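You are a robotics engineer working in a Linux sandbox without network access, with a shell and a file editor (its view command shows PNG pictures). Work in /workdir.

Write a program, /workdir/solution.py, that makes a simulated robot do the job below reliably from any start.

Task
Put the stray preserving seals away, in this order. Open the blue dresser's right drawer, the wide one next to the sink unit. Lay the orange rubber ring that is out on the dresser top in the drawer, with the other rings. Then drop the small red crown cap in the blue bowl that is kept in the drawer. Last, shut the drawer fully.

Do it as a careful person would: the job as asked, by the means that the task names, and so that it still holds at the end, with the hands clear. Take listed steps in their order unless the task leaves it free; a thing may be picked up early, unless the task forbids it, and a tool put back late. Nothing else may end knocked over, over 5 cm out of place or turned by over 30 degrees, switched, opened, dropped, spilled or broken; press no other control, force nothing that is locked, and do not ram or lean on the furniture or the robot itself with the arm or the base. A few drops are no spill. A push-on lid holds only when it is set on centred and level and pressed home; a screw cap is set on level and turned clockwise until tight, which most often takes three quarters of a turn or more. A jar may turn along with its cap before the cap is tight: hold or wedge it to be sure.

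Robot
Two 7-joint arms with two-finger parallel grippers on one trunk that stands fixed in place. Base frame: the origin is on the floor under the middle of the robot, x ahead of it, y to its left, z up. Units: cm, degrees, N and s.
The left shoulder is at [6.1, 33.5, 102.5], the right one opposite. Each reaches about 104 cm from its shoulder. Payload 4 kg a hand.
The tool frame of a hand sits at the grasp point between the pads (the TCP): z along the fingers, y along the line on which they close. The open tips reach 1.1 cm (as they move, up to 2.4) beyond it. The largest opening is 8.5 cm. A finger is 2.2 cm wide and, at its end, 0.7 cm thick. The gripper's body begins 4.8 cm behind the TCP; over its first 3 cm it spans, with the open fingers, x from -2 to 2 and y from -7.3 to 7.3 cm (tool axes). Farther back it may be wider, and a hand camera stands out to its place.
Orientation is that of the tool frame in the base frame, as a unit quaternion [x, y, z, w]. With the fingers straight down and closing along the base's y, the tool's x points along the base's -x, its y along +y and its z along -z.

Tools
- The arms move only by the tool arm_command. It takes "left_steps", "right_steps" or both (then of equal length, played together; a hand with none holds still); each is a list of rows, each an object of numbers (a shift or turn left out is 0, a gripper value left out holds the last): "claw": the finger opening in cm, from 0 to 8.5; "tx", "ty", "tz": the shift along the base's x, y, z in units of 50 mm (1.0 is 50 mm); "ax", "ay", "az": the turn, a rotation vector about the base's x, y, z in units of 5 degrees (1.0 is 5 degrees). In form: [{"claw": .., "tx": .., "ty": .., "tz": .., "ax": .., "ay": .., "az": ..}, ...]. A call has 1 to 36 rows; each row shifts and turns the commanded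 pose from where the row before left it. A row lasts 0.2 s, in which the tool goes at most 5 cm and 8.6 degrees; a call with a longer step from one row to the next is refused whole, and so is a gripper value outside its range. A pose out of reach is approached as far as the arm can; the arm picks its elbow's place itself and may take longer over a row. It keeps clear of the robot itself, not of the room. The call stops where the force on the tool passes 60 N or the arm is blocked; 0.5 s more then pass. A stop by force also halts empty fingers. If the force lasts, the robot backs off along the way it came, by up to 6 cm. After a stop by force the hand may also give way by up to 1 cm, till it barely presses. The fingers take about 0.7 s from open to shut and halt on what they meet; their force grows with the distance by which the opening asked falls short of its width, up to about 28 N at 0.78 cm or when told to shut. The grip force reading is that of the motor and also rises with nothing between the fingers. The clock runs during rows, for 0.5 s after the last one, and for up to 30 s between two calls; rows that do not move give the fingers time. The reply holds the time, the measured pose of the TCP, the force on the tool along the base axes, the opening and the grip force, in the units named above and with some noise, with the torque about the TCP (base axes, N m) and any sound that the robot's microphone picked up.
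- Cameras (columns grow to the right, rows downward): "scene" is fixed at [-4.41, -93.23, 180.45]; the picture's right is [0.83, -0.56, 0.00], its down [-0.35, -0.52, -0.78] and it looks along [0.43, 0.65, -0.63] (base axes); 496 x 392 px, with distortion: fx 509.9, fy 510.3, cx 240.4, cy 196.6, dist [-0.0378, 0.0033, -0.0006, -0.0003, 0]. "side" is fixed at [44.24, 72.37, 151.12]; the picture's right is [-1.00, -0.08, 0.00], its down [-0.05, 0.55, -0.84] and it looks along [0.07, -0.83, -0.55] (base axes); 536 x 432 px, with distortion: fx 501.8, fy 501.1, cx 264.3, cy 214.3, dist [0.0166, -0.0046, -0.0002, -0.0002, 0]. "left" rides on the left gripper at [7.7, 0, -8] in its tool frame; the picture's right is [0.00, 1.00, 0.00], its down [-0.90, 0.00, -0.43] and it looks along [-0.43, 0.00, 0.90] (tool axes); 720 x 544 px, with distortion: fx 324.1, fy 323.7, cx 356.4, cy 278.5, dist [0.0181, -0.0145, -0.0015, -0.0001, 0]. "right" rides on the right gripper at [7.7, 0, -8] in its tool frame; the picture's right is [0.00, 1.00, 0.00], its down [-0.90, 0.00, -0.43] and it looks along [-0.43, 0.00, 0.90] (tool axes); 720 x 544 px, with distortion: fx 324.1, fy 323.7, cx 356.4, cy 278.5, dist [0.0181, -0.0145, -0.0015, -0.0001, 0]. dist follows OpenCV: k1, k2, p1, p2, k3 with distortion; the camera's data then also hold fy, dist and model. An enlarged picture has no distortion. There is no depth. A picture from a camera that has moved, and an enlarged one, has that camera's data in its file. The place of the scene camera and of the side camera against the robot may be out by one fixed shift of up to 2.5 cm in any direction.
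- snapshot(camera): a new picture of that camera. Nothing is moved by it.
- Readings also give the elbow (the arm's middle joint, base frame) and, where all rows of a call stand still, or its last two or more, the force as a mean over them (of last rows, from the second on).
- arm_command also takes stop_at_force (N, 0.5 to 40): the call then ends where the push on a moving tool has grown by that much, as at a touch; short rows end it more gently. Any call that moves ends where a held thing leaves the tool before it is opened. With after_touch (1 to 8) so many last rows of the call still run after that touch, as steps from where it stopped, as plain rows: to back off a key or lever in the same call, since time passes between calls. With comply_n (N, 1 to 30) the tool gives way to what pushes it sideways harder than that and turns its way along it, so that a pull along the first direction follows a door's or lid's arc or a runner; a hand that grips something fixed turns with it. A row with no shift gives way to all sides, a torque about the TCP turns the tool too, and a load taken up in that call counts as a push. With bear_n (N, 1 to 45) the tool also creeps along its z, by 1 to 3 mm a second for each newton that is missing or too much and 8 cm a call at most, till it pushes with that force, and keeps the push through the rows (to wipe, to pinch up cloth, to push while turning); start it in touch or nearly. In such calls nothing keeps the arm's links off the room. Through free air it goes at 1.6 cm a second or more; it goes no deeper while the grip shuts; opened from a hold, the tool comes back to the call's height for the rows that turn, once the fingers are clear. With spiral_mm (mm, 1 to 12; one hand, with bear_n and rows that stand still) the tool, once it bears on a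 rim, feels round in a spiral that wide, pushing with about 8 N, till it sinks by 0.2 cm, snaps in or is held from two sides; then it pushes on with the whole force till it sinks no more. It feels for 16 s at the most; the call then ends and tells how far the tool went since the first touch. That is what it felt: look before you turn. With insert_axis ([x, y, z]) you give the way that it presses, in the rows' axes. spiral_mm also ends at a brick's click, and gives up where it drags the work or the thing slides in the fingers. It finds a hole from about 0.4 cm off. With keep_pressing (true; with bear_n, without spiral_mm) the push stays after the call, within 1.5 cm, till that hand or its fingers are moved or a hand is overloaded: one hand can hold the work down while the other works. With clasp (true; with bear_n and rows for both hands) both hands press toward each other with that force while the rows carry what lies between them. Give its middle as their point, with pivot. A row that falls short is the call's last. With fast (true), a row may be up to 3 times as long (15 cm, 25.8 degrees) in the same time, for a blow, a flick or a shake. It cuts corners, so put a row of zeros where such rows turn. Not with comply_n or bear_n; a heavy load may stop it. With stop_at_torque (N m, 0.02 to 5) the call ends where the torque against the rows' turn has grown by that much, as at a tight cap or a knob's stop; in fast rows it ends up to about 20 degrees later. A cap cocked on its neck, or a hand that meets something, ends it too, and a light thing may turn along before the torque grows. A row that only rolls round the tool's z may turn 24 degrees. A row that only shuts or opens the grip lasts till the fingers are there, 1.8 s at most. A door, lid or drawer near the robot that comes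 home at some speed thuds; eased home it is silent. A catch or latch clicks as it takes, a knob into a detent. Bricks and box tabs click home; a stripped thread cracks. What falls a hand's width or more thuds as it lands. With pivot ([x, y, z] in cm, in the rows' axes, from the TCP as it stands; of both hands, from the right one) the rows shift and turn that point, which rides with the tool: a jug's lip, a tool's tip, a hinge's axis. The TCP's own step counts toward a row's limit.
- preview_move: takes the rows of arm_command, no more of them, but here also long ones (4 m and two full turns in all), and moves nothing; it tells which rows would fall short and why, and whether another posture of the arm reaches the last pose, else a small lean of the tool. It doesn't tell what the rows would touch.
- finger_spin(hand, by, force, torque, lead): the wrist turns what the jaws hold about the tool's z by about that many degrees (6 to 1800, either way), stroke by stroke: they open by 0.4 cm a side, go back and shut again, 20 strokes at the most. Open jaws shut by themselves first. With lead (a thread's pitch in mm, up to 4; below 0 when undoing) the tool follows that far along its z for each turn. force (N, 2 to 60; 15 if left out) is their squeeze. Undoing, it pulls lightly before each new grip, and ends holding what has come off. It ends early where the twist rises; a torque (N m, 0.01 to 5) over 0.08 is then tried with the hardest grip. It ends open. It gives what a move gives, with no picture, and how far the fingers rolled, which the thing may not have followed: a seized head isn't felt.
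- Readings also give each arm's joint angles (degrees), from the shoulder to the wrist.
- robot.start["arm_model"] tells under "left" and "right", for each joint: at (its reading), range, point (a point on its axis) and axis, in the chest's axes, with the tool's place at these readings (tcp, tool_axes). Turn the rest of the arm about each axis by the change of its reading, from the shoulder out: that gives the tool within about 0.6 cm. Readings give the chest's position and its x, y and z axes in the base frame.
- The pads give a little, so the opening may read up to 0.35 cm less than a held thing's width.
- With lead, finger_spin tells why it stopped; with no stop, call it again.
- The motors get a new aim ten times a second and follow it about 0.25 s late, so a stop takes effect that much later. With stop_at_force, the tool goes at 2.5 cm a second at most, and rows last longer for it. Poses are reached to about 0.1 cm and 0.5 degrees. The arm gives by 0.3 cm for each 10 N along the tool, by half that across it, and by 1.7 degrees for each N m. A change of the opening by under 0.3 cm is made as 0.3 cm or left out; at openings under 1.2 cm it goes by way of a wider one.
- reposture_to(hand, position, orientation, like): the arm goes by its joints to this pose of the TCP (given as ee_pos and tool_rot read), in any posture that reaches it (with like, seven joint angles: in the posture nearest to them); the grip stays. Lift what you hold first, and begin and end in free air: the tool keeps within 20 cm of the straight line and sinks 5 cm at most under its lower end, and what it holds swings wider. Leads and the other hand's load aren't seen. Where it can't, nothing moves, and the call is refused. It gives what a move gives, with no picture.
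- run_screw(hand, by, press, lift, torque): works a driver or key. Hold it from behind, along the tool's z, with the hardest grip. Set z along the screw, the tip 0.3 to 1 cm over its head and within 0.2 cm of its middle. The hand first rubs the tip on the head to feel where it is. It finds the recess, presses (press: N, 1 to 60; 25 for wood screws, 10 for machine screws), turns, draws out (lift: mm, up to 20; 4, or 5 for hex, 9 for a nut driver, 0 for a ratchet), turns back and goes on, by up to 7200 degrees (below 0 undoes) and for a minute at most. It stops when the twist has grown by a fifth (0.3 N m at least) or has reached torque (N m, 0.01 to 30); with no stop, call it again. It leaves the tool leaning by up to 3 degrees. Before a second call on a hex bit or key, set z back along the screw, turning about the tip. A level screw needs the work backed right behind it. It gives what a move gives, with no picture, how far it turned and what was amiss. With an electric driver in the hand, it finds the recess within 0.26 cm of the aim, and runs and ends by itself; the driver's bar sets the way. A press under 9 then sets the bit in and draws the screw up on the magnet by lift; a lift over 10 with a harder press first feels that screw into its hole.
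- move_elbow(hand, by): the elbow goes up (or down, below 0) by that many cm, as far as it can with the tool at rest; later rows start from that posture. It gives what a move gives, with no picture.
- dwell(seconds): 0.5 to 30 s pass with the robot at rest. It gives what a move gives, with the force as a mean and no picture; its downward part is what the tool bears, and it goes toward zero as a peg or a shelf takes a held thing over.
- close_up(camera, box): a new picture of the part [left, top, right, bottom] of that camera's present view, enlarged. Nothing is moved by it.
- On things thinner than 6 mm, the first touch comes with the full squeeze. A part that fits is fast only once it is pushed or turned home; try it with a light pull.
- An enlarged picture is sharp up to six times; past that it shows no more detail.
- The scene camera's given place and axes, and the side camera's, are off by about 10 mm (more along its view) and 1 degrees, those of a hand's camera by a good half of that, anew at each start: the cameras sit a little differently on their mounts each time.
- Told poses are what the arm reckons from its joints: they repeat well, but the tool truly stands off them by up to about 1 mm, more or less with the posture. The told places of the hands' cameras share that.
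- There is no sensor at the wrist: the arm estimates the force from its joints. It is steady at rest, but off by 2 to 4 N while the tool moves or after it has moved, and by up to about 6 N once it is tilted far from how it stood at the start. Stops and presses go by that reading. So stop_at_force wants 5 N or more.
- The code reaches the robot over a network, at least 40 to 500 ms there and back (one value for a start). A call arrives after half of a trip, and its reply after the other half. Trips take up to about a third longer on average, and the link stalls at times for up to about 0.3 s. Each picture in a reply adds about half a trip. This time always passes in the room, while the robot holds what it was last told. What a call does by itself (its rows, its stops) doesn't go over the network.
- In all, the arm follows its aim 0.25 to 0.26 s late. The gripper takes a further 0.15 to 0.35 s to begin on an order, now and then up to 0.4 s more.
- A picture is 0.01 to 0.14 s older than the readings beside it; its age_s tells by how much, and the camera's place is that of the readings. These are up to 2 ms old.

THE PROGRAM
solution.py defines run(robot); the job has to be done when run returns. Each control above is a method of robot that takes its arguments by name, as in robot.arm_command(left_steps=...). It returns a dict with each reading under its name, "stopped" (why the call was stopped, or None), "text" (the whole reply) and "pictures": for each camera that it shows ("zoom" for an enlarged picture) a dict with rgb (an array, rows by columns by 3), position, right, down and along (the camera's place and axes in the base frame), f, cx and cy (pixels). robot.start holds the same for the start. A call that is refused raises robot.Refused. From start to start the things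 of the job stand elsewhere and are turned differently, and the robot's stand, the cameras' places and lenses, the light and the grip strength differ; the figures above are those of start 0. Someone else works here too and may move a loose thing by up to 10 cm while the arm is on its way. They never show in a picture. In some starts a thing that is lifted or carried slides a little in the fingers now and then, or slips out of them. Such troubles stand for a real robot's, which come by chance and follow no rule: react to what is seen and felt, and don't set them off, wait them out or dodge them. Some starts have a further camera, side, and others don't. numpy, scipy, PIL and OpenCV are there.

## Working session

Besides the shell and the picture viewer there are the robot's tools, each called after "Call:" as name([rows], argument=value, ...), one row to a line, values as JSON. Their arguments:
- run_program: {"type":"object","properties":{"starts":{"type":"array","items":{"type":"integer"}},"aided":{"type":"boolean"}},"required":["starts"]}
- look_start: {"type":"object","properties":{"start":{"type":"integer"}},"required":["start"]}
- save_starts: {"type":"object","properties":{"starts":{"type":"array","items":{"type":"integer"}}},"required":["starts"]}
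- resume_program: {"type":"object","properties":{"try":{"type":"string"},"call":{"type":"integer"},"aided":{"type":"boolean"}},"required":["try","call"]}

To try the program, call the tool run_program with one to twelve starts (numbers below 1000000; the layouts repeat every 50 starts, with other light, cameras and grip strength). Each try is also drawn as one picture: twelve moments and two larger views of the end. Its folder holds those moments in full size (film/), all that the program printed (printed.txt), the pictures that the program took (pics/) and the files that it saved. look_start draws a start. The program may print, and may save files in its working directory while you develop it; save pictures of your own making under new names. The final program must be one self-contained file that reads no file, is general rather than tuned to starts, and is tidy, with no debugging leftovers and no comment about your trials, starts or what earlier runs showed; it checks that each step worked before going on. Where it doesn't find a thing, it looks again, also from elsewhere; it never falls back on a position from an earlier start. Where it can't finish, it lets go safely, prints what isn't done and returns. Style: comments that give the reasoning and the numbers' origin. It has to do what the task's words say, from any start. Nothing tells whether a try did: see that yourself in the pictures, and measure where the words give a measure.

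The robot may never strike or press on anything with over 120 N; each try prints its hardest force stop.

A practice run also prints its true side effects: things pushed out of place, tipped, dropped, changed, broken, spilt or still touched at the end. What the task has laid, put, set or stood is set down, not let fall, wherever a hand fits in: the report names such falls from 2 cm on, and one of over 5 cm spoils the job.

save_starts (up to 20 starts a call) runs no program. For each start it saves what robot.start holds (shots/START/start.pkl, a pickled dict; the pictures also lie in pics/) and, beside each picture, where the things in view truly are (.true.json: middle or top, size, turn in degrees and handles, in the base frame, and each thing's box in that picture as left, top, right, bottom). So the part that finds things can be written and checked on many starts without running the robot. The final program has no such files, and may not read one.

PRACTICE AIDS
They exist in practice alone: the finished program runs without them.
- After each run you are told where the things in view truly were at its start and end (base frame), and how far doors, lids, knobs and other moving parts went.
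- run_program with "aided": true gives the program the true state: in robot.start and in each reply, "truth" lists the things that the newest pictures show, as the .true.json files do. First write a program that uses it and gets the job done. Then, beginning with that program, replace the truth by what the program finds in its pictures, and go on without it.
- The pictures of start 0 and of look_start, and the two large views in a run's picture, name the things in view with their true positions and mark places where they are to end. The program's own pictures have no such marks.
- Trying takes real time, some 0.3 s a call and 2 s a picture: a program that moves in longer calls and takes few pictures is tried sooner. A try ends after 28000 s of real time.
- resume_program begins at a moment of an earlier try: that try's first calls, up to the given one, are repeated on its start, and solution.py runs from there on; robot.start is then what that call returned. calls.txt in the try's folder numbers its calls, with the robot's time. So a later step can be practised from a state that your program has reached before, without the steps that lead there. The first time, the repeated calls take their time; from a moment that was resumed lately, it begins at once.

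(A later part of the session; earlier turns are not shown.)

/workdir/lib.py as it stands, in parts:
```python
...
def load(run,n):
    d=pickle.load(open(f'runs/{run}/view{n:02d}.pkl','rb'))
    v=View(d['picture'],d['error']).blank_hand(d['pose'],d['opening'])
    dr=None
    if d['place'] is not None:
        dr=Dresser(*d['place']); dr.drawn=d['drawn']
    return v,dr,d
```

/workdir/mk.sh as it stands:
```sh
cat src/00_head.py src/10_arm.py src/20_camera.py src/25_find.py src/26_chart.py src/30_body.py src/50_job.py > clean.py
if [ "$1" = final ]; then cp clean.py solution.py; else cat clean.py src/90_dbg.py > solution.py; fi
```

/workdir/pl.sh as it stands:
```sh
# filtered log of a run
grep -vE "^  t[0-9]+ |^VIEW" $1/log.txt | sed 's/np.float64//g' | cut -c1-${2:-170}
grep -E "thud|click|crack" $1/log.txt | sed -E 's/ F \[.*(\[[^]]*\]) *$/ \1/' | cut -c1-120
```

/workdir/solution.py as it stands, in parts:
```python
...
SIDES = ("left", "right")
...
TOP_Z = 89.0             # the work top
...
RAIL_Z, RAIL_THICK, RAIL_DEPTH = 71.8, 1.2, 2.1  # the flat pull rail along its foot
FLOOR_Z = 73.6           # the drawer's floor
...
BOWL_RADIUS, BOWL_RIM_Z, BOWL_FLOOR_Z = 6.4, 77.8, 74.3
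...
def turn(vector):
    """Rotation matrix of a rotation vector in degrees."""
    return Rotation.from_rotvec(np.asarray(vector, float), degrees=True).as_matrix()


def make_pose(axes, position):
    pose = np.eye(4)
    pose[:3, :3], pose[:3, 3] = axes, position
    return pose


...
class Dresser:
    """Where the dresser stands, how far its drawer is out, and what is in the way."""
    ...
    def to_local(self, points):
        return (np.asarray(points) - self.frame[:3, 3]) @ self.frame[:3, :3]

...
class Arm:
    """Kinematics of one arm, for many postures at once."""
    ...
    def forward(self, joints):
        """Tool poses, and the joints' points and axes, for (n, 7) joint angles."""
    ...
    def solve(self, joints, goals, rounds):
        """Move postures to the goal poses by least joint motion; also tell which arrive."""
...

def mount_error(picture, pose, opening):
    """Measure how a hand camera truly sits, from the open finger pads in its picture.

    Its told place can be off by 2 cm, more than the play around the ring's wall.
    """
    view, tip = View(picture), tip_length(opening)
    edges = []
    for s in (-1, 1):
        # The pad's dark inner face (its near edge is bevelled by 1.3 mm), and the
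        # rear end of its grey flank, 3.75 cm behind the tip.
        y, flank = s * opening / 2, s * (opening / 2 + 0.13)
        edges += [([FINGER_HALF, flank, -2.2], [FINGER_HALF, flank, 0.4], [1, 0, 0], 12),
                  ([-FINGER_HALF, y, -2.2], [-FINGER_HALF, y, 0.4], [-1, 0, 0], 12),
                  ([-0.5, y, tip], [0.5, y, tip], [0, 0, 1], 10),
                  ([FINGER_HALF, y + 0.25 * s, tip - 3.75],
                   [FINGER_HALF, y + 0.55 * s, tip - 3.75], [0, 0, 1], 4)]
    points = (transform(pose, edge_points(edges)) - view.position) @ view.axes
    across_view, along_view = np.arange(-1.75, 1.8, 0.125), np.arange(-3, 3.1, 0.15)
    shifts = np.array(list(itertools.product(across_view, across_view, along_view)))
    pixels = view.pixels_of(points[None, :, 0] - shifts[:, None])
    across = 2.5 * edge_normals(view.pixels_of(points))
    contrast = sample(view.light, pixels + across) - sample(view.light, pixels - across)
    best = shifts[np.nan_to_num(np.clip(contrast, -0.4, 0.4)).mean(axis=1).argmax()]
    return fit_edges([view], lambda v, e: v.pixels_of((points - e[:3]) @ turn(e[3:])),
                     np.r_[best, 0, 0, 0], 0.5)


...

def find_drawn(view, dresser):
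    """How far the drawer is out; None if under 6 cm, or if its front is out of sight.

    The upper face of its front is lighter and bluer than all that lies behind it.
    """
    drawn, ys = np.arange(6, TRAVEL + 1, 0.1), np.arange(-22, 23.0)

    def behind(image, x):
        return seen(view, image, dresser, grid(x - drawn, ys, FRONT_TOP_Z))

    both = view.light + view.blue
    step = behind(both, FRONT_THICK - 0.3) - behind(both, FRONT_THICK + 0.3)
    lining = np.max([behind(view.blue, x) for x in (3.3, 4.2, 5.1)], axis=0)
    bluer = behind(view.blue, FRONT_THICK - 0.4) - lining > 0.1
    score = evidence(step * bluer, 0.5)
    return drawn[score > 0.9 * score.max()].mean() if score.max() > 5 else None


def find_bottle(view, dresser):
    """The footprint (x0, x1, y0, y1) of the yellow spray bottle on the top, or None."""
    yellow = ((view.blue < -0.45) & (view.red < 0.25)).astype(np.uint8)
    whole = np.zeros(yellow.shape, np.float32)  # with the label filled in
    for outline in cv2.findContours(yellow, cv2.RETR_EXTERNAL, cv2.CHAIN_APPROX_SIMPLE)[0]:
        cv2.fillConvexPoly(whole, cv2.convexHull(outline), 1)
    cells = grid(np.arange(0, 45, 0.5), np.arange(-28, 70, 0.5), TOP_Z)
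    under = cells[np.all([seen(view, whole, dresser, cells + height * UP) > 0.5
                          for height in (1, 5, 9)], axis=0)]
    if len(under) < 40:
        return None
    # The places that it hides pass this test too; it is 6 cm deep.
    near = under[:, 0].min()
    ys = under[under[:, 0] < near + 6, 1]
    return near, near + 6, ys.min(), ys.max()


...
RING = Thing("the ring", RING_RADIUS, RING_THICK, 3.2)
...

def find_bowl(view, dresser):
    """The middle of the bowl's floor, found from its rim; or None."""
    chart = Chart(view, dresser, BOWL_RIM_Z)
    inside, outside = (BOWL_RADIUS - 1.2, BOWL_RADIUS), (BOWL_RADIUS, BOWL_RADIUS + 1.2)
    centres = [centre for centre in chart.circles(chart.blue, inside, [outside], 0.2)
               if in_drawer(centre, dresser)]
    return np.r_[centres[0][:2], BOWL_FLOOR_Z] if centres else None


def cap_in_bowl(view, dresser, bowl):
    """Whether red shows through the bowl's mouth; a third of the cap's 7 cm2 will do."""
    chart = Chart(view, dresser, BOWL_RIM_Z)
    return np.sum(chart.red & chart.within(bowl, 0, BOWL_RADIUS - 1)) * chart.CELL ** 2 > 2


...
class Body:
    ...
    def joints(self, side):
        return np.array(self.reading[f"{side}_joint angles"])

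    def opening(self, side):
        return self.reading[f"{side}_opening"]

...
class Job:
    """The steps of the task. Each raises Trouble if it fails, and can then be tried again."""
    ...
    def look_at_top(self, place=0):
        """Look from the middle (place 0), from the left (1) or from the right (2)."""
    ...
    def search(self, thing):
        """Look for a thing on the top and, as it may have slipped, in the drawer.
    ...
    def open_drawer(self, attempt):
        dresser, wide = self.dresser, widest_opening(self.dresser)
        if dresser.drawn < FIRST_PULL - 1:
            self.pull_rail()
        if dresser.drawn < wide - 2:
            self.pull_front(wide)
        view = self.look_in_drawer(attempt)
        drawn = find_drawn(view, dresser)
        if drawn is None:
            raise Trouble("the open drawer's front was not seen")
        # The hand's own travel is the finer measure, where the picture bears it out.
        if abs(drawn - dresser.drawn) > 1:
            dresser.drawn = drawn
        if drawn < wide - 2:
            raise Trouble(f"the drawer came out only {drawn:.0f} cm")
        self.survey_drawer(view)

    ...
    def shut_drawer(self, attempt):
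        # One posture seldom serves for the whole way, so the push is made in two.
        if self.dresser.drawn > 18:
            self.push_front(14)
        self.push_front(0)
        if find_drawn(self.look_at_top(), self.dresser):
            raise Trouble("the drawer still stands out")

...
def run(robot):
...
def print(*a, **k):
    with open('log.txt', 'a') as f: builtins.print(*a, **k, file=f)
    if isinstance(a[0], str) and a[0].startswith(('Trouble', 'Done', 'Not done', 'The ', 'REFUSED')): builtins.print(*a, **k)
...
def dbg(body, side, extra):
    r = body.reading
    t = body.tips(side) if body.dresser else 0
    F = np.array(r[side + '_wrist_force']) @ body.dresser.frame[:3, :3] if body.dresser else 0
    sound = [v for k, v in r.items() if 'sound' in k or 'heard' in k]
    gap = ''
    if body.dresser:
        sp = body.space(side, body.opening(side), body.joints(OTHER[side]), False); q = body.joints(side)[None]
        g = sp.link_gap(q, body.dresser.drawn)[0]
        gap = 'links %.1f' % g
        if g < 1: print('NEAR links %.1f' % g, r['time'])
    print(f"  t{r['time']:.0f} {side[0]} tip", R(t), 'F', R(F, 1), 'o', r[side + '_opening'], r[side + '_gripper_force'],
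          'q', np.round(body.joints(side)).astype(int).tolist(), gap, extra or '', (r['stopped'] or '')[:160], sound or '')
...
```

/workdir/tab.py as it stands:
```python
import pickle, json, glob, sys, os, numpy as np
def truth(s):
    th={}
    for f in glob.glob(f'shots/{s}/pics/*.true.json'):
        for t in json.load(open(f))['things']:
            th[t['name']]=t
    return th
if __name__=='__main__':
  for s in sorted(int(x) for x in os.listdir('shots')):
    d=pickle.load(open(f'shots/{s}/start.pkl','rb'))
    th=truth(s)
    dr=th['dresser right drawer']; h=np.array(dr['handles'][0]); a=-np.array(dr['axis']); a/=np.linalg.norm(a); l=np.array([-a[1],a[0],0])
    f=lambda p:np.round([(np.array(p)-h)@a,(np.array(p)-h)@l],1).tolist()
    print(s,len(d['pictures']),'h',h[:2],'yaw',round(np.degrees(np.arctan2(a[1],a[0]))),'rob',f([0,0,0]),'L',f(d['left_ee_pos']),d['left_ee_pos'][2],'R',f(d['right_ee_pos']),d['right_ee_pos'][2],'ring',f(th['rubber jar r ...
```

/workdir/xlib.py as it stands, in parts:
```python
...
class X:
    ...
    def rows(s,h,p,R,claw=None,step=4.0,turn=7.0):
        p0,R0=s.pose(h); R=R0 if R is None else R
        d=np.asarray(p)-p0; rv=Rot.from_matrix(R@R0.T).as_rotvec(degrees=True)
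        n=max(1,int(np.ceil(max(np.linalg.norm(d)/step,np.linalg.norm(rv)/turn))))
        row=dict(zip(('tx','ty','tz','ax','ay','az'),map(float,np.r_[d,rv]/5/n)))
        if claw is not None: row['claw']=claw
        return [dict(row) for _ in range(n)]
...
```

```bash
cd /workdir && cat > fake.py <<'EOF'
"""kinematic stand-in for the robot, to test the planner on all layouts"""
import sys, pickle, time, io, contextlib, numpy as np, inspect, re
from tab import truth
G={}; exec(open('solution.py').read(),G); globals().update({k:v for k,v in G.items() if not k.startswith('__') and k!='print'})
LOG=[]; G['print']=lambda *a: LOG.append(' '.join(map(str,a)))
BOWLX={1:(30.2,-13.6),48:(34.45,-16.1),42:(32.4,-17.6),41:(26,-13.7)}
class Fake:
    class Refused(Exception): pass
    def __init__(s,n):
        s.start=pickle.load(open(f'shots/{n}/start.pkl','rb')); s.th=truth(n); s.n=n
        s.arms={k:Arm(k,s.start) for k in SIDES}; s.q={k:np.array(s.start[k+'_joint angles']) for k in SIDES}; s.o={k:8.5 for k in SIDES}
        s.calls=0; s.width=RAIL_THICK; s.zmax=0
    def read(s,stopped=None):
        r=dict(stopped=stopped,time=0,pictures={}); s.calls+=1
        for k in SIDES:
            P=s.arms[k].forward(s.q[k][None])[0][0]; s.zmax=max(s.zmax,P[2,3])
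            r.update({k+'_ee_pos':P[:3,3],k+'_tool_rot':Rotation.from_matrix(P[:3,:3]).as_quat(),k+'_opening':s.o[k],k+'_gripper_force':0,k+'_wrist_force':[0,0,0],k+'_joint angles':s.q[k].copy()})
        return r
    def reposture_to(s,hand,position,orientation,like): s.q[hand]=np.array(like); return s.read()
    def arm_command(s,stop_at_force=None,**k):
        (h,rows),=k.items(); h=h[:-6]; a=s.arms[h]; P=a.forward(s.q[h][None])[0][0]
        names=[f.function for f in inspect.stack()]
        touch=stop_at_force and 'pull_front' not in names
        if touch: rows=rows[:int(len(rows)*(0.5 if 'pull_rail' in names else 0.6 if 'pick_up' in names else 0.68 if 'push_front' not in names else 0.5))+0]
        for r in rows:
            if 'claw' in r:
                s.o[h]=max(r['claw'], s.width if ('pull_rail' in names or 'pick_up' in names) and 'begin' not in names else 0); continue
            P=make_pose(turn([5*r[c] for c in('ax','ay','az')])@P[:3,:3],P[:3,3]+[5*r[c] for c in('tx','ty','tz')])
            s.q[h]=a.solve(s.q[h][None],P[None],2)[0][0]
        return s.read('touch' if touch else None)
G['mount_error']=lambda *a: np.zeros(6)
def fd(j,a):
    dr=j.robot.th['dresser right drawer']; ax=-np.array(dr['axis']); c=np.array(dr['centre'])-15*ax
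    j.dresser=j.body.dresser=Dresser(c[0],c[1],np.degrees(np.arctan2(ax[1],ax[0])))
Job.find_dresser=fd; Job.view=lambda *a: None
G['find_drawn']=lambda v,d: d.drawn if d.drawn>6 else None
G['find_bottle']=lambda v,d: (17.5,23.5,34.5,44.5)
def sv(j,v):
    d=j.dresser.drawn; b=BOWLX.get(j.robot.n%50,(27+(j.robot.n*7)%8,-15)); j.bowl=np.array([b[0]-d,b[1],BOWL_FLOOR_Z]); G['find_bowl']=lambda *a: j.bowl
    j.spots=[(np.array([x-d,y,FLOOR_Z]),c) for x,y,c in((11.3,15.8,.4),(8.3,13.3,.45),(12.3,17.3,.5),(8.3,-3.7,.6),(9.3,16.3,.9))]
Job.survey_drawer=sv
def se(j,t):
    j.look_at_top(); j.robot.width=t.width
    c=j.dresser.to_local(j.robot.th['rubber jar ring' if t is RING else 'red crown cap']['centre']); c[2]=TOP_Z
    return c,np.zeros((0,2))
Job.search=se; Job.aim=lambda j,t,s,c,tol: c
G['find']=lambda *a: []; G['cap_in_bowl']=lambda *a: True; G['TRIES']=2
for n in map(int,sys.argv[2:]):
    r=Fake(n); t=time.time(); LOG.clear()
    run(r)
    L=[l for l in LOG if l.startswith('PLAN')]
    if sys.argv[1]=='v': print('\n'.join(l for l in LOG if not l.startswith('  t')))
    print(n,'%.0fs'%(time.time()-t),'z%.0f'%r.zmax,' '.join(re.search(r'(left|right) ([\d.]+)',l).group(1)[0]+re.search(r'(left|right) ([\d.]+)',l).group(2)[:3]+''.join('*%s'%m for m in re.findall(r'\+(\d\d+)',l) if int(m)>30) for l in L),[l for l in LOG if l.startswith(('Tr','Not','NEAR'))],flush=True)
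EOF
OMP_NUM_THREADS=1 python fake.py v 1 42
```

```text
PLAN the drawer's rail left 2.23 best 2.23 (90, 15) (90, 15) [-14.0, -1.0, 72.0] [43, 92, -5, 107, 76, 91, -110] r3:103+42 l2:146+0
FEEL True [-0.28, 0.0, 71.8]
GRIP 1.2
RAIL [52.05, 46.25, 45.0]
PLAN the drawer's front left 4.71 best 4.71 (10, 0) (10, 0) [-20.0, -8.0, 89.0] [13, 28, 18, 102, -2, 43, -40] r2:0+0 l3:137+40
FEEL False [-4.12, -8.0, 81.0]
PLAN look at the drawer left 0.84 best 0.84 (28, 0) (28, 0) [-24.0, 0.0, 104.0] [69, -9, 28, 122, 35, 68, -101] r2:0+0 l2:75+0
PLAN look at the dresser top left 1.57 best 1.57 (60, 15) (60, 15) [-22.0, -0.0, 108.0] [70, 9, 16, 121, 50, 86, -134] r2:0+0 l2:46+0
PLAN the ring left 3.01 best 3.01 (10, 15) (10, 15) [-14.0, -8.0, 88.0] [105, -45, 97, 98, 56, 77, -78] r2:0+0 l2:120+-0
FEEL True [5.2, 11.24, 89.25]
GRIP 0.6
FEEL True [-13.19, -7.59, 73.82]
PLAN look at the dresser top right 2.26 best 2.26 (60, 0) (60, 0) [-23.0, 5.0, 108.0] [49, 42, -57, 88, 103, 61, -96] l2:127+0 r2:271+0
PLAN the cap left 12.18 best 12.18 (50, 0) (65, 0) [1.0, -14.0, 81.0] [-48, 28, -21, 118, -51, -24, 45] r2:184+0 l3:274+51
FEEL True [23.1, 14.92, 89.9]
GRIP 3.0
PLAN push the drawer left 1.21 best 1.21 (50, 0) (50, 0) [-22.0, -18.0, 81.0] [63, 42, 7, 111, -124, -57, 33] r2:0+0 l3:77+38
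PUSHED 14.0
PLAN push the drawer left 1.01 best 1.01 (50, 0) (50, 0) [-8.0, -18.0, 81.0] [54, 41, 12, 114, -116, -48, 36] r2:0+0 l2:12+0
FEEL True [-0.71, -18.0, 79.6]
PUSHED 0.0
PLAN look at the dresser top right 1.61 best 1.61 (60, 0) (60, 0) [-23.0, 5.0, 108.0] [49, 42, -57, 88, 103, 61, -96] l3:185+25 r2:184+0
Done: the ring and the cap are put away and the drawer is shut.
1 12s z127 l2.2*42 l4.7*40 l0.8 l1.5 l3.0 r2.2 l12.*51 l1.2*38 l1.0 r1.6 []
PLAN the drawer's rail right 2.62 best 2.57 (90, 0) (90, 0) [-14.0, -0.0, 72.0] [79, 94, 26, 69, 47, 80, 119] l2:110+0 r3:185+18
FEEL True [0.0, -0.0, 71.8]
GRIP 1.2
RAIL [60.35, -16.65, -45.0]
PLAN the drawer's front right 4.11 best 4.11 (10, 0) (10, 0) [-28.0, 0.0, 89.0] [37, 38, 17, 84, -1, 56, 111] l2:0+0 r3:91+47
FEEL False [-4.12, -0.0, 81.0]
PLAN look at the drawer right 1.79 best 1.54 (28, 0) (28, 0) [-32.0, 0.0, 104.0] [58, 34, -16, 68, -147, -92, 60] l2:0+0 r2:215+0
PLAN look at the dresser top right 0.69 best 0.69 (60, 0) (60, 0) [-23.0, 5.0, 108.0] [69, 44, 4, 62, -128, -99, 66] l2:0+0 r2:32+0
PLAN the ring right 3.03 best 3.03 (10, -15) (10, -15) [-22.0, 0.0, 88.0] [12, 51, -21, 46, -154, -85, 92] l2:0+0 r2:76+0
FEEL True [6.76, 5.31, 89.25]
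GRIP 0.6
FEEL True [-21.29, 0.19, 73.82]
PLAN look at the dresser top right 0.99 best 0.99 (60, 0) (60, 0) [-23.0, 5.0, 108.0] [69, 44, 4, 62, -128, -99, 66] l2:0+0 r2:68+0
PLAN the cap left 5.8 best 5.8 (30, 0) (58, -15) [-0.0, -17.0, 79.0] [27, 58, 29, 39, -44, 63, 41] r3:110+45 l2:138+0
FEEL True [5.16, 26.38, 89.61]
GRIP 3.0
PLAN push the drawer right 1.54 best 1.54 (50, 0) (50, 0) [-22.0, 9.0, 81.0] [79, 67, 14, 47, -149, -91, 58] l2:207+0 r4:129+67
PUSHED 14.0
PLAN push the drawer right 0.26 best 0.26 (50, 0) (50, 0) [-8.0, 0.0, 81.0] [73, 50, 18, 90, -141, -62, 50] l2:0+0 r2:30+0
FEEL True [-0.71, -0.0, 79.6]
PUSHED 0.0
PLAN look at the dresser top right 0.88 best 0.88 (60, 0) (60, 0) [-23.0, 5.0, 108.0] [77, 45, 21, 63, -137, -93, 71] l2:0+0 r2:63+0
Done: the ring and the cap are put away and the drawer is shut.
42 16s z124 r2.6 r4.1*47 r1.7 r0.6 r3.0 r0.9 l5.8*45 r1.5*67 r0.2 r0.8 []
```

```bash
cd /workdir && (OMP_NUM_THREADS=1 python fake.py q $(seq 0 2 49) > f0.txt 2>&1 & OMP_NUM_THREADS=1 python fake.py q $(seq 1 2 49) > f1.txt 2>&1; wait); sort -n f0.txt f1.txt | cut -c1-220
```

```text
0 16s z118 r3.2 r4.2 r1.7 r0.5 r2.8 r2.4 r0.4 r3.0 r2.0 r0.6 r0.5 []
1 12s z127 l2.2*42 l4.7*40 l0.8 l1.5 l3.0 r2.2 l12.*51 l1.2*38 l1.0 r1.6 []
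2 14s z123 r2.1 l4.3 l1.5 l0.5 l2.5 l2.4 l0.5 l4.2 l0.8 l0.1 l0.4 []
3 17s z121 r2.3 r4.0*44 l1.3*51 l1.0 r6.5*46 r1.8 r2.8*45 r0.8 r0.0 r1.4 []
4 13s z139 r5.1 l4.4 l1.8*36 l0.8 l2.7 l0.4 l3.4 l1.2 l0.1 l0.3 []
5 14s z118 r3.6 r4.2*56 r1.7 r0.5 l3.5 l1.0 l3.5 l1.3 l0.1 l0.4 []
6 13s z121 r3.0 r5.1 r0.9 r1.4 r2.8 r1.4 r4.2 l1.9 l0.2 l1.5 []
7 14s z117 r3.9 r4.1*46 r1.7 r0.4 r2.8 r0.4 r3.3 r1.6 r0.6 r0.4 []
8 13s z122 r2.5 r4.1*49 r1.6 r0.4 l3.0 r1.1 r3.2 r1.0 r0.1 r0.4 []
9 15s z132 r2.5 l4.3 l1.6 l0.4 l2.7 l2.4 l0.5 l5.1 l0.7*55 l0.1 l0.4 []
10 20s z126 r2.9 r4.3*32 r1.8 r0.9 l3.6 l3.2*35 l1.6 r5.0 l1.8*57 l0.3 l2.0 []
11 11s z123 r2.1 l4.7 l1.5 l0.4 l3.3 l0.4 l4.4 l0.6 l0.1 l0.4 []
12 15s z124 r2.6 l4.5 l2.3 l0.5 l2.6 l2.7 l0.4 l3.8 l0.8*31 l0.1 l0.4 []
13 15s z122 r5.1 r4.1 r2.2 r0.9 l3.1 r1.2 l4.1 l1.6 l0.4 l0.5 []
14 12s z118 l3.7 l4.0*51 l1.7 l0.3 l3.4 l0.4 l2.9 l1.1*40 l0.1 l0.5 []
15 15s z119 l2.6 l4.2*74 l2.1 l0.5 r4.0 r0.7 l4.0 l0.9 l0.1 l0.4 []
16 22s z116 r7.4 r4.4*43 r2.3 r1.6 r4.0 r3.3 r1.1 r3.8 r3.7 r0.8 r1.6 []
17 18s z122 r3.4 r4.0*56 r1.5 r0.4 r2.9 l2.9 r1.4 l5.1 l1.8 l0.6 l0.6 []
18 13s z122 l3.8 r4.3 r1.6 r0.4 l3.1 r1.1 l4.1*34 l1.8 l0.6 l0.6 []
19 14s z123 r2.4 l4.3 l1.6 l0.4 l2.6 l2.3 l0.4 l3.6 l0.7 l0.1 l0.4 []
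20 22s z121 r5.2 r4.1 r2.2 r0.9 l2.9 r3.9 r0.5 l3.8 l2.9 l0.2 r1.2 []
21 12s z123 r2.5 l4.3 l1.6 l0.4 l2.8 l0.4 l4.0 l0.6 l0.1 l0.4 []
22 12s z119 r2.5 l4.8*44 l1.9 l0.3 l6.8 l0.4 l3.2 l0.8 l0.1 l0.4 []
23 17s z134 r5.7*52 l4.4*104 l2.3 l1.6 l2.2 l1.7 l2.9 l2.5 l0.5 l2.2 []
24 13s z123 r3.7 l4.4 l1.7 l0.3 l2.7 l0.4 l3.0 l1.2 l0.1 l0.4 []
25 15s z124 l2.1 l4.3*60 l1.6 l0.5 l2.4 l2.7 l0.5 l5.4 l0.8*47 l0.1 l0.4 []
26 16s z123 r2.1 r4.3*61 r1.6 r0.4 l2.4 l2.5 r1.0 l6.0 r1.5 r0.1 r0.4 []
27 20s z131 l3.0 r4.7*34 r0.9 r1.4 l2.9 l3.0 r1.7 r4.4 l2.0*31 l0.3 l2.0 []
28 12s z116 l5.3 l4.0*45 l1.9 l0.8 l2.7 l0.6 l2.9 l1.6 l0.5 l0.6 []
29 16s z117 r3.5 r4.0*55 r1.5 r0.4 l2.7 l2.5 r1.1 r3.6 r1.7 r0.4 r0.4 []
30 15s z118 l2.7 l4.0*56 l1.7 l0.4 l2.7 l2.7 l0.4 l3.0 l0.8 l0.1 l0.4 []
31 14s z118 l3.5 l4.0*55 l1.7 l0.4 l2.3 l2.6 l0.5 l2.8 l1.6 l0.6*33 l0.5 []
32 14s z117 r3.5 r4.0*55 r1.5 r0.4 l4.0 r1.1 l3.3 l1.8 l0.6 l0.6 []
33 24s z122 l2.1 r5.0 l1.9 l0.4 l4.5 l0.5 r5.9 r2.2 r0.3 l1.0 []
34 14s z118 r3.7 r4.2*56 r1.7 r0.5 r3.4 r0.4 l5.3 l1.5 l0.1 l0.7 []
35 18s z118 r5.3 r4.1 r2.2 r0.9 r2.3 r2.2 r1.0 l4.2 l2.9 l0.2 r1.2 []
36 17s z124 l2.1 r4.4 r1.6 r0.4 l3.5 l3.1 r1.0 r3.2 r0.6*66 r0.1 r0.4 []
37 23s z125 l4.9*64 r4.4 r2.2 r0.7 l3.6 l3.7 r1.6 l4.6 r2.3 r0.0 r2.0 []
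38 16s z125 r2.7 r4.1*69 r1.9 r0.3 l3.4 l2.3 l0.8 l2.4 r1.4 r0.1 r0.4 []
39 15s z116 r5.1 r4.1 r2.2 r0.9 l6.6*34 r1.2 r3.8 r2.1*31 r0.8 r0.5 []
40 18s z123 r2.5 l4.3 l1.6 l0.4 l2.6 l3.1 l0.5 l3.3 l0.8 l0.1 l0.4 []
41 18s z130 l2.0 l4.6*45 l1.1 l1.1 l2.7 l2.8 l1.7 l5.2 r1.7 r0.7 r1.9 []
42 16s z124 r2.6 r4.1*47 r1.7 r0.6 r3.0 r0.9 l5.8*45 r1.5*67 r0.2 r0.8 []
43 14s z121 l2.0*35 l4.0*45 l1.8 l1.0 l2.8 l2.4*46 l1.2 r3.7 l1.1*33 l0.0 l1.0 []
44 13s z122 r3.3 r4.1 r1.7 r0.4 l3.7 l0.7 l3.7 l1.3 l0.3 l0.8 []
45 19s z118 r4.9 r4.1*46 r2.2 r0.9 l3.7 r1.2 l3.7*36 l3.1 l0.3*33 r1.2*38 []
46 14s z119 l2.7 l4.2*74 l2.1 l0.5 l5.6 l0.6 l3.5 l1.4 l0.1 l1.9 []
47 14s z123 r3.7 l4.4 l1.7 l0.3 l2.3 l2.3 l0.4 l3.2 l1.2 l0.1 l0.4 []
48 10s z115 l2.1 l4.7*46 l0.8 l1.5 l4.1 l1.6 l1.1 ['Trouble: no clear way to the cap.', 'Trouble: no clear way to the cap.', 'Not done: drop the cap in the bowl, shut the drawer.']
49 13s z123 r3.8 l4.4 l1.7 l0.3 l2.6 l0.4 l5.0 l1.3 l0.1 l0.4 []
```

Call:
run_program(starts=[16,51,42,41,3,23,26,13])

```text
start 16: the program ran to its end; ended at 269 s after 143 calls; force stops 0; side effects: none; picture: runs/013_start16/film.png
truly, at the start (base frame, cm): dresser right drawer middle [69.5, 0.8, 75.0], slid to 0.0 (shut 0.0, open 32.2); rubber jar ring middle [81.9, 27.4, 89.3], turned 125.0 degrees; red crown cap middle [73.6, 7.2, 89.3], turned -116.0 degrees; descaler spray trigger middle [75.0, 43.7, 106.2], turned to -0.0 degrees (shut 0.0, open 22.0); descaler spray middle [75.0, 40.6, 100.0], turned 180.0 degrees
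truly, at the end (base frame, cm): dresser right drawer middle [69.5, 0.8, 75.0], slid to -0.0 (shut 0.0, open 32.2); rubber jar ring middle [65.9, 15.6, 73.9], turned 119.0 degrees; red crown cap middle [87.6, -16.0, 74.3], turned -117.0 degrees; kernel bowl middle [88.3, -16.1, 75.7], turned 168.0 degrees
truly, parts that move: dresser right drawer slides from 0 (shut) to 322 (open) mm: 0 at the start, 0 to 308.4 on the way, -0 at the end; descaler spray trigger turns from 0 (shut) to 22 (open) degrees: -0 at the start, -0 to -0 on the way, -0 at the end; dresser right door turns from 0 (shut) to 95 (open) degrees: 0 at the start, 0 to 0 on the way, 0 at the end; dresser left drawer slides from 0 (shut) to 322 (open) mm: 0 at the start, 0 to 0 on the way, 0 at the end; glass cleaner trigger turns from 0 (shut) to 22 (open) degrees: -0 at the start, -0 to -0 on the way, -0 at the end; sink drawer slides from 0 (shut) to 334 (open) mm: 0 at the start, 0 to 0 on the way, 0 at the end
Done: the ring and the cap are put away and the drawer is shut.

start 51: the program ran to its end; ended at 235 s after 124 calls; force stops 0; side effects: none; picture: runs/013_start51/film.png
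truly, at the start (base frame, cm): dresser right drawer middle [62.7, 56.9, 75.0], slid to 0.0 (shut 0.0, open 32.2); rubber jar ring middle [44.1, 59.7, 89.3], turned 160.0 degrees; red crown cap middle [57.3, 72.6, 89.3], turned -7.0 degrees; descaler spray middle [38.4, 88.9, 100.0], turned -135.0 degrees; descaler spray trigger middle [36.3, 91.0, 106.2], turned to -0.0 degrees (shut 0.0, open 22.0); steel pot lid middle [86.6, 61.9, 91.1], turned -135.0 degrees
truly, at the end (base frame, cm): dresser right drawer middle [62.7, 56.9, 75.0], slid to -0.0 (shut 0.0, open 32.2); rubber jar ring middle [60.6, 49.5, 73.9], turned 164.0 degrees; red crown cap middle [82.6, 56.2, 74.3], turned -146.0 degrees; kernel bowl middle [83.0, 58.0, 75.7], turned -118.0 degrees; descaler spray trigger middle [36.3, 91.0, 106.2], turned to -0.0 degrees (shut 0.0, open 22.0); sponge middle [22.3, 88.8, 90.6]; descaler spray middle [38.4, 88.9, 100.0], turned -135.0 degrees
truly, parts that move: dresser right drawer slides from 0 (shut) to 322 (open) mm: 0 at the start, 0 to 231.2 on the way, -0 at the end; descaler spray trigger turns from 0 (shut) to 22 (open) degrees: -0 at the start, -0 to -0 on the way, -0 at the end; dresser right door turns from 0 (shut) to 95 (open) degrees: 0 at the start, 0 to 0 on the way, -0 at the end; glass cleaner trigger turns from 0 (shut) to 22 (open) degrees: -0 at the start, -0 to -0 on the way, -0 at the end; dresser left drawer slides from 0 (shut) to 322 (open) mm: 0 at the start, 0 to 0 on the way, 0 at the end; dresser upper right door turns from 0 (shut) to 95 (open) degrees: 0 at the start, 0 to 0 on the way, 0 at the end; dresser upper left door turns from 0 (shut) to 95 (open) degrees: 0 at the start, 0 to 0 on the way, 0 at the end
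Trouble: the dresser was not seen.
Done: the ring and the cap are put away and the drawer is shut.

start 42: the program ran to its end; ended at 222 s after 108 calls; force stops 0; side effects: none; picture: runs/013_start42/film.png
truly, at the start (base frame, cm): dresser right drawer middle [71.0, -27.3, 75.0], slid to 0.0 (shut 0.0, open 32.2); rubber jar ring middle [65.2, -19.5, 89.3], turned 44.0 degrees; red crown cap middle [82.1, -1.1, 89.3], turned 55.0 degrees; glass cleaner trigger middle [53.4, -59.6, 101.6], turned to -0.0 degrees (shut 0.0, open 22.0); glass cleaner middle [55.1, -62.0, 96.1], turned -145.0 degrees; bike cleaner trigger middle [46.0, -69.8, 109.6], turned to -0.0 degrees (shut 0.0, open 22.0); steel pot lid middle [76.0, -51.3, 91.1], turned 135.0 degrees; bike cleaner middle [47.7, -72.3, 100.1], turned -145.0 degrees
truly, at the end (base frame, cm): dresser right drawer middle [71.0, -27.3, 75.0], slid to -0.0 (shut 0.0, open 32.2); rubber jar ring middle [82.0, -13.1, 73.9], turned 46.0 degrees; red crown cap middle [70.6, -51.5, 74.3], turned 38.0 degrees; kernel bowl middle [71.2, -52.6, 75.7], turned -37.0 degrees
truly, parts that move: dresser right drawer slides from 0 (shut) to 322 (open) mm: 0 at the start, 0 to 308.6 on the way, -0 at the end; glass cleaner trigger turns from 0 (shut) to 22 (open) degrees: -0 at the start, -0 to -0 on the way, -0 at the end; bike cleaner trigger turns from 0 (shut) to 22 (open) degrees: -0 at the start, -0 to -0 on the way, -0 at the end; dresser right door turns from 0 (shut) to 95 (open) degrees: 0 at the start, 0 to 0 on the way, -0 at the end; descaler spray trigger turns from 0 (shut) to 22 (open) degrees: -0 at the start, -0 to -0 on the way, -0 at the end; dresser upper right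 door turns from 0 (shut) to 95 (open) degrees: 0 at the start, 0 to 0 on the way, 0 at the end; sink drawer slides from 0 (shut) to 334 (open) mm: 0 at the start, 0 to 0 on the way, 0 at the end; dresser left drawer slides from 0 (shut) to 322 (open) mm: 0 at the start, 0 to 0 on the way, 0 at the end
Done: the ring and the cap are put away and the drawer is shut.

start 41: the program ran to its end; ended at 238 s after 127 calls; force stops 0; side effects: none; picture: runs/013_start41/film.png
truly, at the start (base frame, cm): dresser right drawer middle [66.2, 53.3, 75.0], slid to 0.0 (shut 0.0, open 32.2); rubber jar ring middle [50.8, 72.2, 89.3], turned -172.0 degrees; red crown cap middle [68.0, 63.5, 89.3], turned 150.0 degrees; descaler spray middle [41.9, 85.3, 100.0], turned -135.0 degrees; descaler spray trigger middle [39.8, 87.5, 106.2], turned to -0.0 degrees (shut 0.0, open 22.0)
truly, at the end (base frame, cm): dresser right drawer middle [66.2, 53.3, 75.0], slid to -0.0 (shut 0.0, open 32.2); rubber jar ring middle [52.6, 62.1, 73.9], turned -136.0 degrees; red crown cap middle [83.2, 51.1, 74.3], turned 147.0 degrees
truly, parts that move: dresser right drawer slides from 0 (shut) to 322 (open) mm: 0 at the start, 0 to 261.3 on the way, -0 at the end; descaler spray trigger turns from 0 (shut) to 22 (open) degrees: -0 at the start, -0 to -0 on the way, -0 at the end; dresser right door turns from 0 (shut) to 95 (open) degrees: 0 at the start, 0 to 0 on the way, -0 at the end; glass cleaner trigger turns from 0 (shut) to 22 (open) degrees: -0 at the start, -0 to -0 on the way, -0 at the end; pegs drawer slides from 0 (shut) to 130 (open) mm: 0 at the start, 0 to 0 on the way, 0 at the end; labels drawer slides from 0 (shut) to 130 (open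) mm: 0 at the start, 0 to 0 on the way, 0 at the end; dresser left drawer slides from 0 (shut) to 322 (open) mm: 0 at the start, 0 to 0 on the way, 0 at the end; dresser upper right door turns from 0 (shut) to 95 (open) degrees: 0 at the start, 0 to 0 on the way, 0 at the end
Done: the ring and the cap are put away and the drawer is shut.

start 3: the program ran to its end; ended at 215 s after 107 calls; force stops 0; side effects: none; picture: runs/013_start3/film.png
truly, at the start (base frame, cm): dresser right drawer middle [78.1, -20.3, 75.0], slid to 0.0 (shut 0.0, open 32.2); rubber jar ring middle [83.1, -9.3, 89.3], turned 11.0 degrees; red crown cap middle [69.6, -13.7, 89.3], turned 25.0 degrees; glass cleaner trigger middle [60.5, -52.5, 101.6], turned to -0.0 degrees (shut 0.0, open 22.0); glass cleaner middle [62.2, -55.0, 96.1], turned -145.0 degrees
truly, at the end (base frame, cm): dresser right drawer middle [78.1, -20.3, 75.0], slid to -0.0 (shut 0.0, open 32.2); rubber jar ring middle [84.4, -6.5, 73.9], turned 5.0 degrees; red crown cap middle [81.0, -43.8, 74.3], turned 25.0 degrees; kernel bowl middle [79.5, -43.2, 75.7], turned -128.0 degrees; jar spring clip middle [64.7, -21.9, 74.0], turned -21.0 degrees
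truly, parts that move: dresser right drawer slides from 0 (shut) to 322 (open) mm: 0 at the start, 0 to 306.9 on the way, -0 at the end; glass cleaner trigger turns from 0 (shut) to 22 (open) degrees: -0 at the start, -0 to -0 on the way, -0 at the end; dresser right door turns from 0 (shut) to 95 (open) degrees: 0 at the start, 0 to 0 on the way, -0 at the end; descaler spray trigger turns from 0 (shut) to 22 (open) degrees: -0 at the start, -0 to -0 on the way, -0 at the end; sink drawer slides from 0 (shut) to 334 (open) mm: 0 at the start, 0 to 0 on the way, 0 at the end
Done: the ring and the cap are put away and the drawer is shut.

start 23: the program ran to its end; ended at 226 s after 118 calls; force stops 0; side effects: none; picture: runs/013_start23/film.png
truly, at the start (base frame, cm): dresser right drawer middle [69.5, -9.2, 75.0], slid to 0.0 (shut 0.0, open 32.2); rubber jar ring middle [60.2, 7.6, 89.3], turned -67.0 degrees; red crown cap middle [80.2, 6.9, 89.3], turned 56.0 degrees
truly, at the end (base frame, cm): dresser right drawer middle [69.5, -9.2, 75.0], slid to -0.0 (shut 0.0, open 32.2); rubber jar ring middle [66.7, 8.1, 73.9], turned -66.0 degrees; red crown cap middle [81.5, -25.1, 74.3], turned 39.0 degrees
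truly, parts that move: dresser right drawer slides from 0 (shut) to 322 (open) mm: 0 at the start, 0 to 307.7 on the way, -0 at the end; descaler spray trigger turns from 0 (shut) to 22 (open) degrees: -0 at the start, -0 to -0 on the way, -0 at the end; sink drawer slides from 0 (shut) to 334 (open) mm: 0 at the start, 0 to 0 on the way, 0 at the end; sink left door turns from 0 (shut) to 95 (open) degrees: 0 at the start, 0 to 0 on the way, 0 at the end; dresser right door turns from 0 (shut) to 95 (open) degrees: 0 at the start, 0 to 0 on the way, 0 at the end; glass cleaner trigger turns from 0 (shut) to 22 (open) degrees: -0 at the start, -0 to -0 on the way, -0 at the end; bike cleaner trigger turns from 0 (shut) to 22 (open) degrees: -0 at the start, -0 to -0 on the way, -0 at the end; dresser upper left door turns from 0 (shut) to 95 (open) degrees: 0 at the start, 0 to 0 on the way, 0 at the end
Done: the ring and the cap are put away and the drawer is shut.

start 26: the program ran to its end; ended at 273 s after 142 calls; force stops 0; side effects: none; picture: runs/013_start26/film.png
truly, at the start (base frame, cm): dresser right drawer middle [89.5, 0.8, 75.0], slid to 0.0 (shut 0.0, open 32.2); rubber jar ring middle [85.7, 11.6, 89.3], turned -103.0 degrees; red crown cap middle [97.3, 8.1, 89.3], turned -100.0 degrees
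truly, at the end (base frame, cm): dresser right drawer middle [89.5, 0.8, 75.0], slid to -0.0 (shut 0.0, open 32.2); rubber jar ring middle [97.9, -6.4, 73.9], turned -103.0 degrees; red crown cap middle [106.0, -14.3, 74.3], turned -99.0 degrees
truly, parts that move: dresser right drawer slides from 0 (shut) to 322 (open) mm: 0 at the start, 0 to 308.5 on the way, -0 at the end; dresser right door turns from 0 (shut) to 95 (open) degrees: 0 at the start, 0 to 0 on the way, -0 at the end; descaler spray trigger turns from 0 (shut) to 22 (open) degrees: -0 at the start, -0 to -0 on the way, -0 at the end; pegs drawer slides from 0 (shut) to 130 (open) mm: 0 at the start, 0 to 0 on the way, 0 at the end; labels drawer slides from 0 (shut) to 130 (open) mm: 0 at the start, 0 to 0 on the way, 0 at the end; dresser left drawer slides from 0 (shut) to 322 (open) mm: 0 at the start, 0 to 0 on the way, 0 at the end; clips drawer slides from 0 (shut) to 130 (open) mm: 0 at the start, 0 to 0 on the way, 0 at the end; glass cleaner trigger turns from 0 (shut) to 22 (open) degrees: -0 at the start, -0 to -0 on the way, -0 at the end
Done: the ring and the cap are put away and the drawer is shut.

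start 13: the program ran to its end; ended at 224 s after 119 calls; force stops 0; side effects: none; picture: runs/013_start13/film.png
truly, at the start (base frame, cm): dresser right drawer middle [74.5, -4.2, 75.0], slid to 0.0 (shut 0.0, open 32.2); rubber jar ring middle [62.2, 25.1, 89.3], turned -88.0 degrees; red crown cap middle [78.7, 10.6, 89.3], turned 170.0 degrees
truly, at the end (base frame, cm): dresser right drawer middle [74.5, -4.2, 75.0], slid to -0.0 (shut 0.0, open 32.2); rubber jar ring middle [81.0, -11.5, 73.9], turned -76.0 degrees; red crown cap middle [88.6, -21.6, 74.3], turned 141.0 degrees; kernel bowl middle [89.4, -21.6, 75.7], turned 107.0 degrees
truly, parts that move: dresser right drawer slides from 0 (shut) to 322 (open) mm: 0 at the start, 0 to 308.9 on the way, -0 at the end; dresser right door turns from 0 (shut) to 95 (open) degrees: 0 at the start, 0 to 0 on the way, -0 at the end; glass cleaner trigger turns from 0 (shut) to 22 (open) degrees: -0 at the start, -0 to -0 on the way, -0 at the end; descaler spray trigger turns from 0 (shut) to 22 (open) degrees: -0 at the start, -0 to -0 on the way, -0 at the end; dresser left drawer slides from 0 (shut) to 322 (open) mm: 0 at the start, 0 to 0 on the way, 0 at the end
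Trouble: the cap no longer lies where it was seen.
Done: the ring and the cap are put away and the drawer is shut.
```

```bash
cd /workdir && cat > chk.sh <<'EOF'
# oddities in a batch of runs
for d in runs/$1_*; do echo "== $d $(grep -oE 'links -?[0-9.]+' $d/log.txt | awk '{print $2}' | sort -n | head -1)"; grep -E "^(NEAR|HOPERR|REFUSED|Trouble|Not|The |INBOWL False)" $d/log.txt | cut -c1-150 | head -${2:-8};  grep -E "thud|click|crack" $d/log.txt | sed -E 's/ F \[.*(\[[^]]*\]) *$/ \1/' | cut -c1-160; done
EOF
sh chk.sh 013; sh pl.sh runs/013_start13; sh pl.sh runs/013_start51 | tail -22
```

```text
== runs/013_start13 4.8
HOPERR 8.14 [9.0, -2.0, 12.0, 103.0, 31.0, 88.0, -129.0] [1.0, -2.0, 4.0, 102.0, 30.0, 88.0, -128.0]
Trouble: the cap no longer lies where it was seen.
== runs/013_start16 3.8
== runs/013_start23 4.6
HOPERR 14.76 [25.0, -2.0, 20.0, 82.0, 4.0, 97.0, 136.0] [10.0, -1.0, 6.0, 81.0, 4.0, 97.0, 136.0]
== runs/013_start26 3.2
== runs/013_start3 3.2
HOPERR 8.54 [18.0, 0.0, 10.0, 84.0, 6.0, 93.0, 133.0] [10.0, 1.0, 2.0, 84.0, 6.0, 93.0, 133.0]
== runs/013_start41 4.1
== runs/013_start42 4.1
HOPERR 10.45 [20.0, -2.0, 43.0, 86.0, 11.0, 90.0, 123.0] [10.0, -2.0, 33.0, 86.0, 10.0, 89.0, 124.0]
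  t214 r tip [-0.71, 0.1, 79.59] ['thud']
== runs/013_start51 5.3
Trouble: the dresser was not seen.
HOPERR 11.26 [34.0, -2.0, 49.0, 84.0, 9.0, 91.0, 115.0] [23.0, -2.0, 38.0, 84.0, 8.0, 91.0, 116.0]
DRESSER [59.87, -4.08, 0.08] {'left': [0.22, -0.11, 0.63, -0.03, -0.29, -0.12], 'right': [-0.17, 0.21, 0.51, -0.11, -0.12, 0.52]}
PLAN the drawer's rail right 5.01 best 5.01 (90, -54) (90, -54) [-14.0, -5.0, 72.0] [72, 92, 11, 67, 53, 94, 113] l2:119+0 r2:126+0
FEEL True [-1.26, -7.07, 71.77]
GRIP 1.2
RAIL [59.5, -4.08, 0.08]
PLAN the drawer's front right 4.19 best 4.19 (10, 0) (10, 0) [-28.0, -0.0, 89.0] [5, 48, -54, 85, 51, 64, 110] l2:0+0 r3:109+24
FEEL False [-4.1, -0.04, 81.05]
PLAN look at the drawer right 2.25 best 2.25 (20, 0) (20, 0) [-29.0, 0.0, 104.0] [14, 8, -56, 106, 28, 65, -80] l2:0+0 r2:167+0
DRAWN 30.85 view 3
BOWL [-1.38, -17.48, 74.3] view 3
SURVEY 30.78 5 bowl [-1.38, -17.48, 74.3] [[-21.5, 13.8], [-18.5, 17.3], [-6.5, -7.7], [-9.5, -7.2], [-21.5, 17.8]]
PLAN look at the dresser top right 1.03 best 1.03 (60, 0) (60, 0) [-23.0, 5.0, 108.0] [46, 19, -47, 114, 76, 81, -126] l2:0+0 r2:78+0
FOUND the ring [2.48, 28.98, 89.0] view 4
HOPERR 8.14 [9.0, -2.0, 12.0, 103.0, 31.0, 88.0, -129.0] [1.0, -2.0, 4.0, 102.0, 30.0, 88.0, -128.0]
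PLAN the ring left 3.11 best 3.11 (20, 0) (20, 0) [-10.0, -11.0, 88.0] [42, 28, 40, 95, -21, 44, 4] r2:130+0 l2:136+0
AIM [2.6, 29.14, 89.0] view 5
AIM [2.57, 29.16, 89.0] view 6
FEEL True [3.26, 24.98, 89.33]
GRIP 0.64
FEEL True [-8.06, -11.43, 74.12]
AIM [-9.63, -7.43, 73.6] view 8
PLAN look at the dresser top right 1.28 best 1.28 (60, 0) (60, 0) [-23.0, 5.0, 108.0] [36, 25, -63, 114, 80, 90, -129] l3:127+50 r2:143+0
FOUND the cap [18.5, 14.47, 89.0] view 9
PLAN the cap right 4.13 best 4.13 (40, 0) (45, -30) [-3.0, -17.0, 78.0] [23, 66, -62, 49, 92, 72, -72] l2:0+0 r2:100+-0
Trouble: the cap no longer lies where it was seen.
PLAN look at the dresser top right 1.06 best 1.06 (60, 0) (60, 0) [-23.0, 5.0, 108.0] [34, 27, -67, 114, 81, 93, -129] l2:0+0 r2:98+0
FOUND the cap [16.55, 9.6, 89.0] view 11
PLAN the cap right 3.82 best 3.82 (30, 0) (45, -30) [-3.0, -17.0, 78.0] [20, 63, -60, 46, 76, 75, -61] l2:0+0 r2:105+0
AIM [17.07, 9.67, 89.0] view 12
AIM [17.22, 9.67, 89.0] view 13
FEEL True [17.77, 9.76, 89.64]
GRIP 3.08
BOWL [-1.15, -17.4, 74.3] view 14
INBOWL True view 15
PLAN push the drawer right 2.18 best 2.18 (35, 0) (35, 0) [-21.0, 18.0, 82.0] [55, 56, -61, 99, 79, 88, -142] l2:0+0 r3:53+25
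PUSHED 13.92
PLAN push the drawer right 0.86 best 0.86 (50, 0) (50, 0) [-8.0, 9.0, 81.0] [42, 52, -48, 115, 97, 81, -148] l2:0+0 r2:29+0
FEEL True [-0.69, 9.03, 79.6]
PUSHED 0.0
PLAN look at the dresser top right 0.55 best 0.55 (60, 0) (60, 0) [-23.0, 5.0, 108.0] [40, 22, -57, 114, 79, 86, -128] l2:0+0 r2:55+0
DRAWN None view 16
Done: the ring and the cap are put away and the drawer is shut.
AIM [3.95, 15.0, 89.0] view 8
FEEL True [5.26, 11.18, 89.29]
GRIP 0.64
FEEL True [-13.18, -7.71, 74.0]
AIM [-14.65, -3.94, 73.6] view 10
PLAN look at the dresser top right 2.26 best 2.26 (60, 0) (60, 0) [-23.0, 5.0, 108.0] [50, 41, -55, 88, 102, 59, -97] l2:128+0 r2:271+0
FOUND the cap [22.34, 14.68, 89.0] view 11
PLAN the cap left 11.96 best 11.96 (50, 0) (65, 0) [1.0, -14.0, 81.0] [-44, 27, -16, 118, -49, -22, 43] r2:182+0 l3:268+54
AIM [22.25, 14.77, 89.0] view 12
AIM [22.28, 14.79, 89.0] view 13
FEEL True [23.04, 14.72, 89.79]
GRIP 3.07
BOWL [6.72, -13.73, 74.3] view 14
INBOWL True view 15
PLAN push the drawer right 1.64 best 1.22 (50, 0) (50, 0) [-22.0, -0.0, 81.0] [57, 47, -31, 108, 118, 46, -131] l3:166+6 r2:197+0
PUSHED 13.92
PLAN push the drawer right 0.16 best 0.16 (50, 0) (50, 0) [-8.0, -0.0, 81.0] [56, 53, -28, 91, 111, 38, -116] l2:3+0 r2:18+0
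FEEL True [-0.67, -0.11, 79.56]
PUSHED 0.0
PLAN look at the dresser top right 0.47 best 0.47 (60, 0) (60, 0) [-23.0, 5.0, 108.0] [50, 41, -55, 88, 102, 59, -97] l2:3+0 r2:57+0
DRAWN None view 16
Done: the ring and the cap are put away and the drawer is shut.
```

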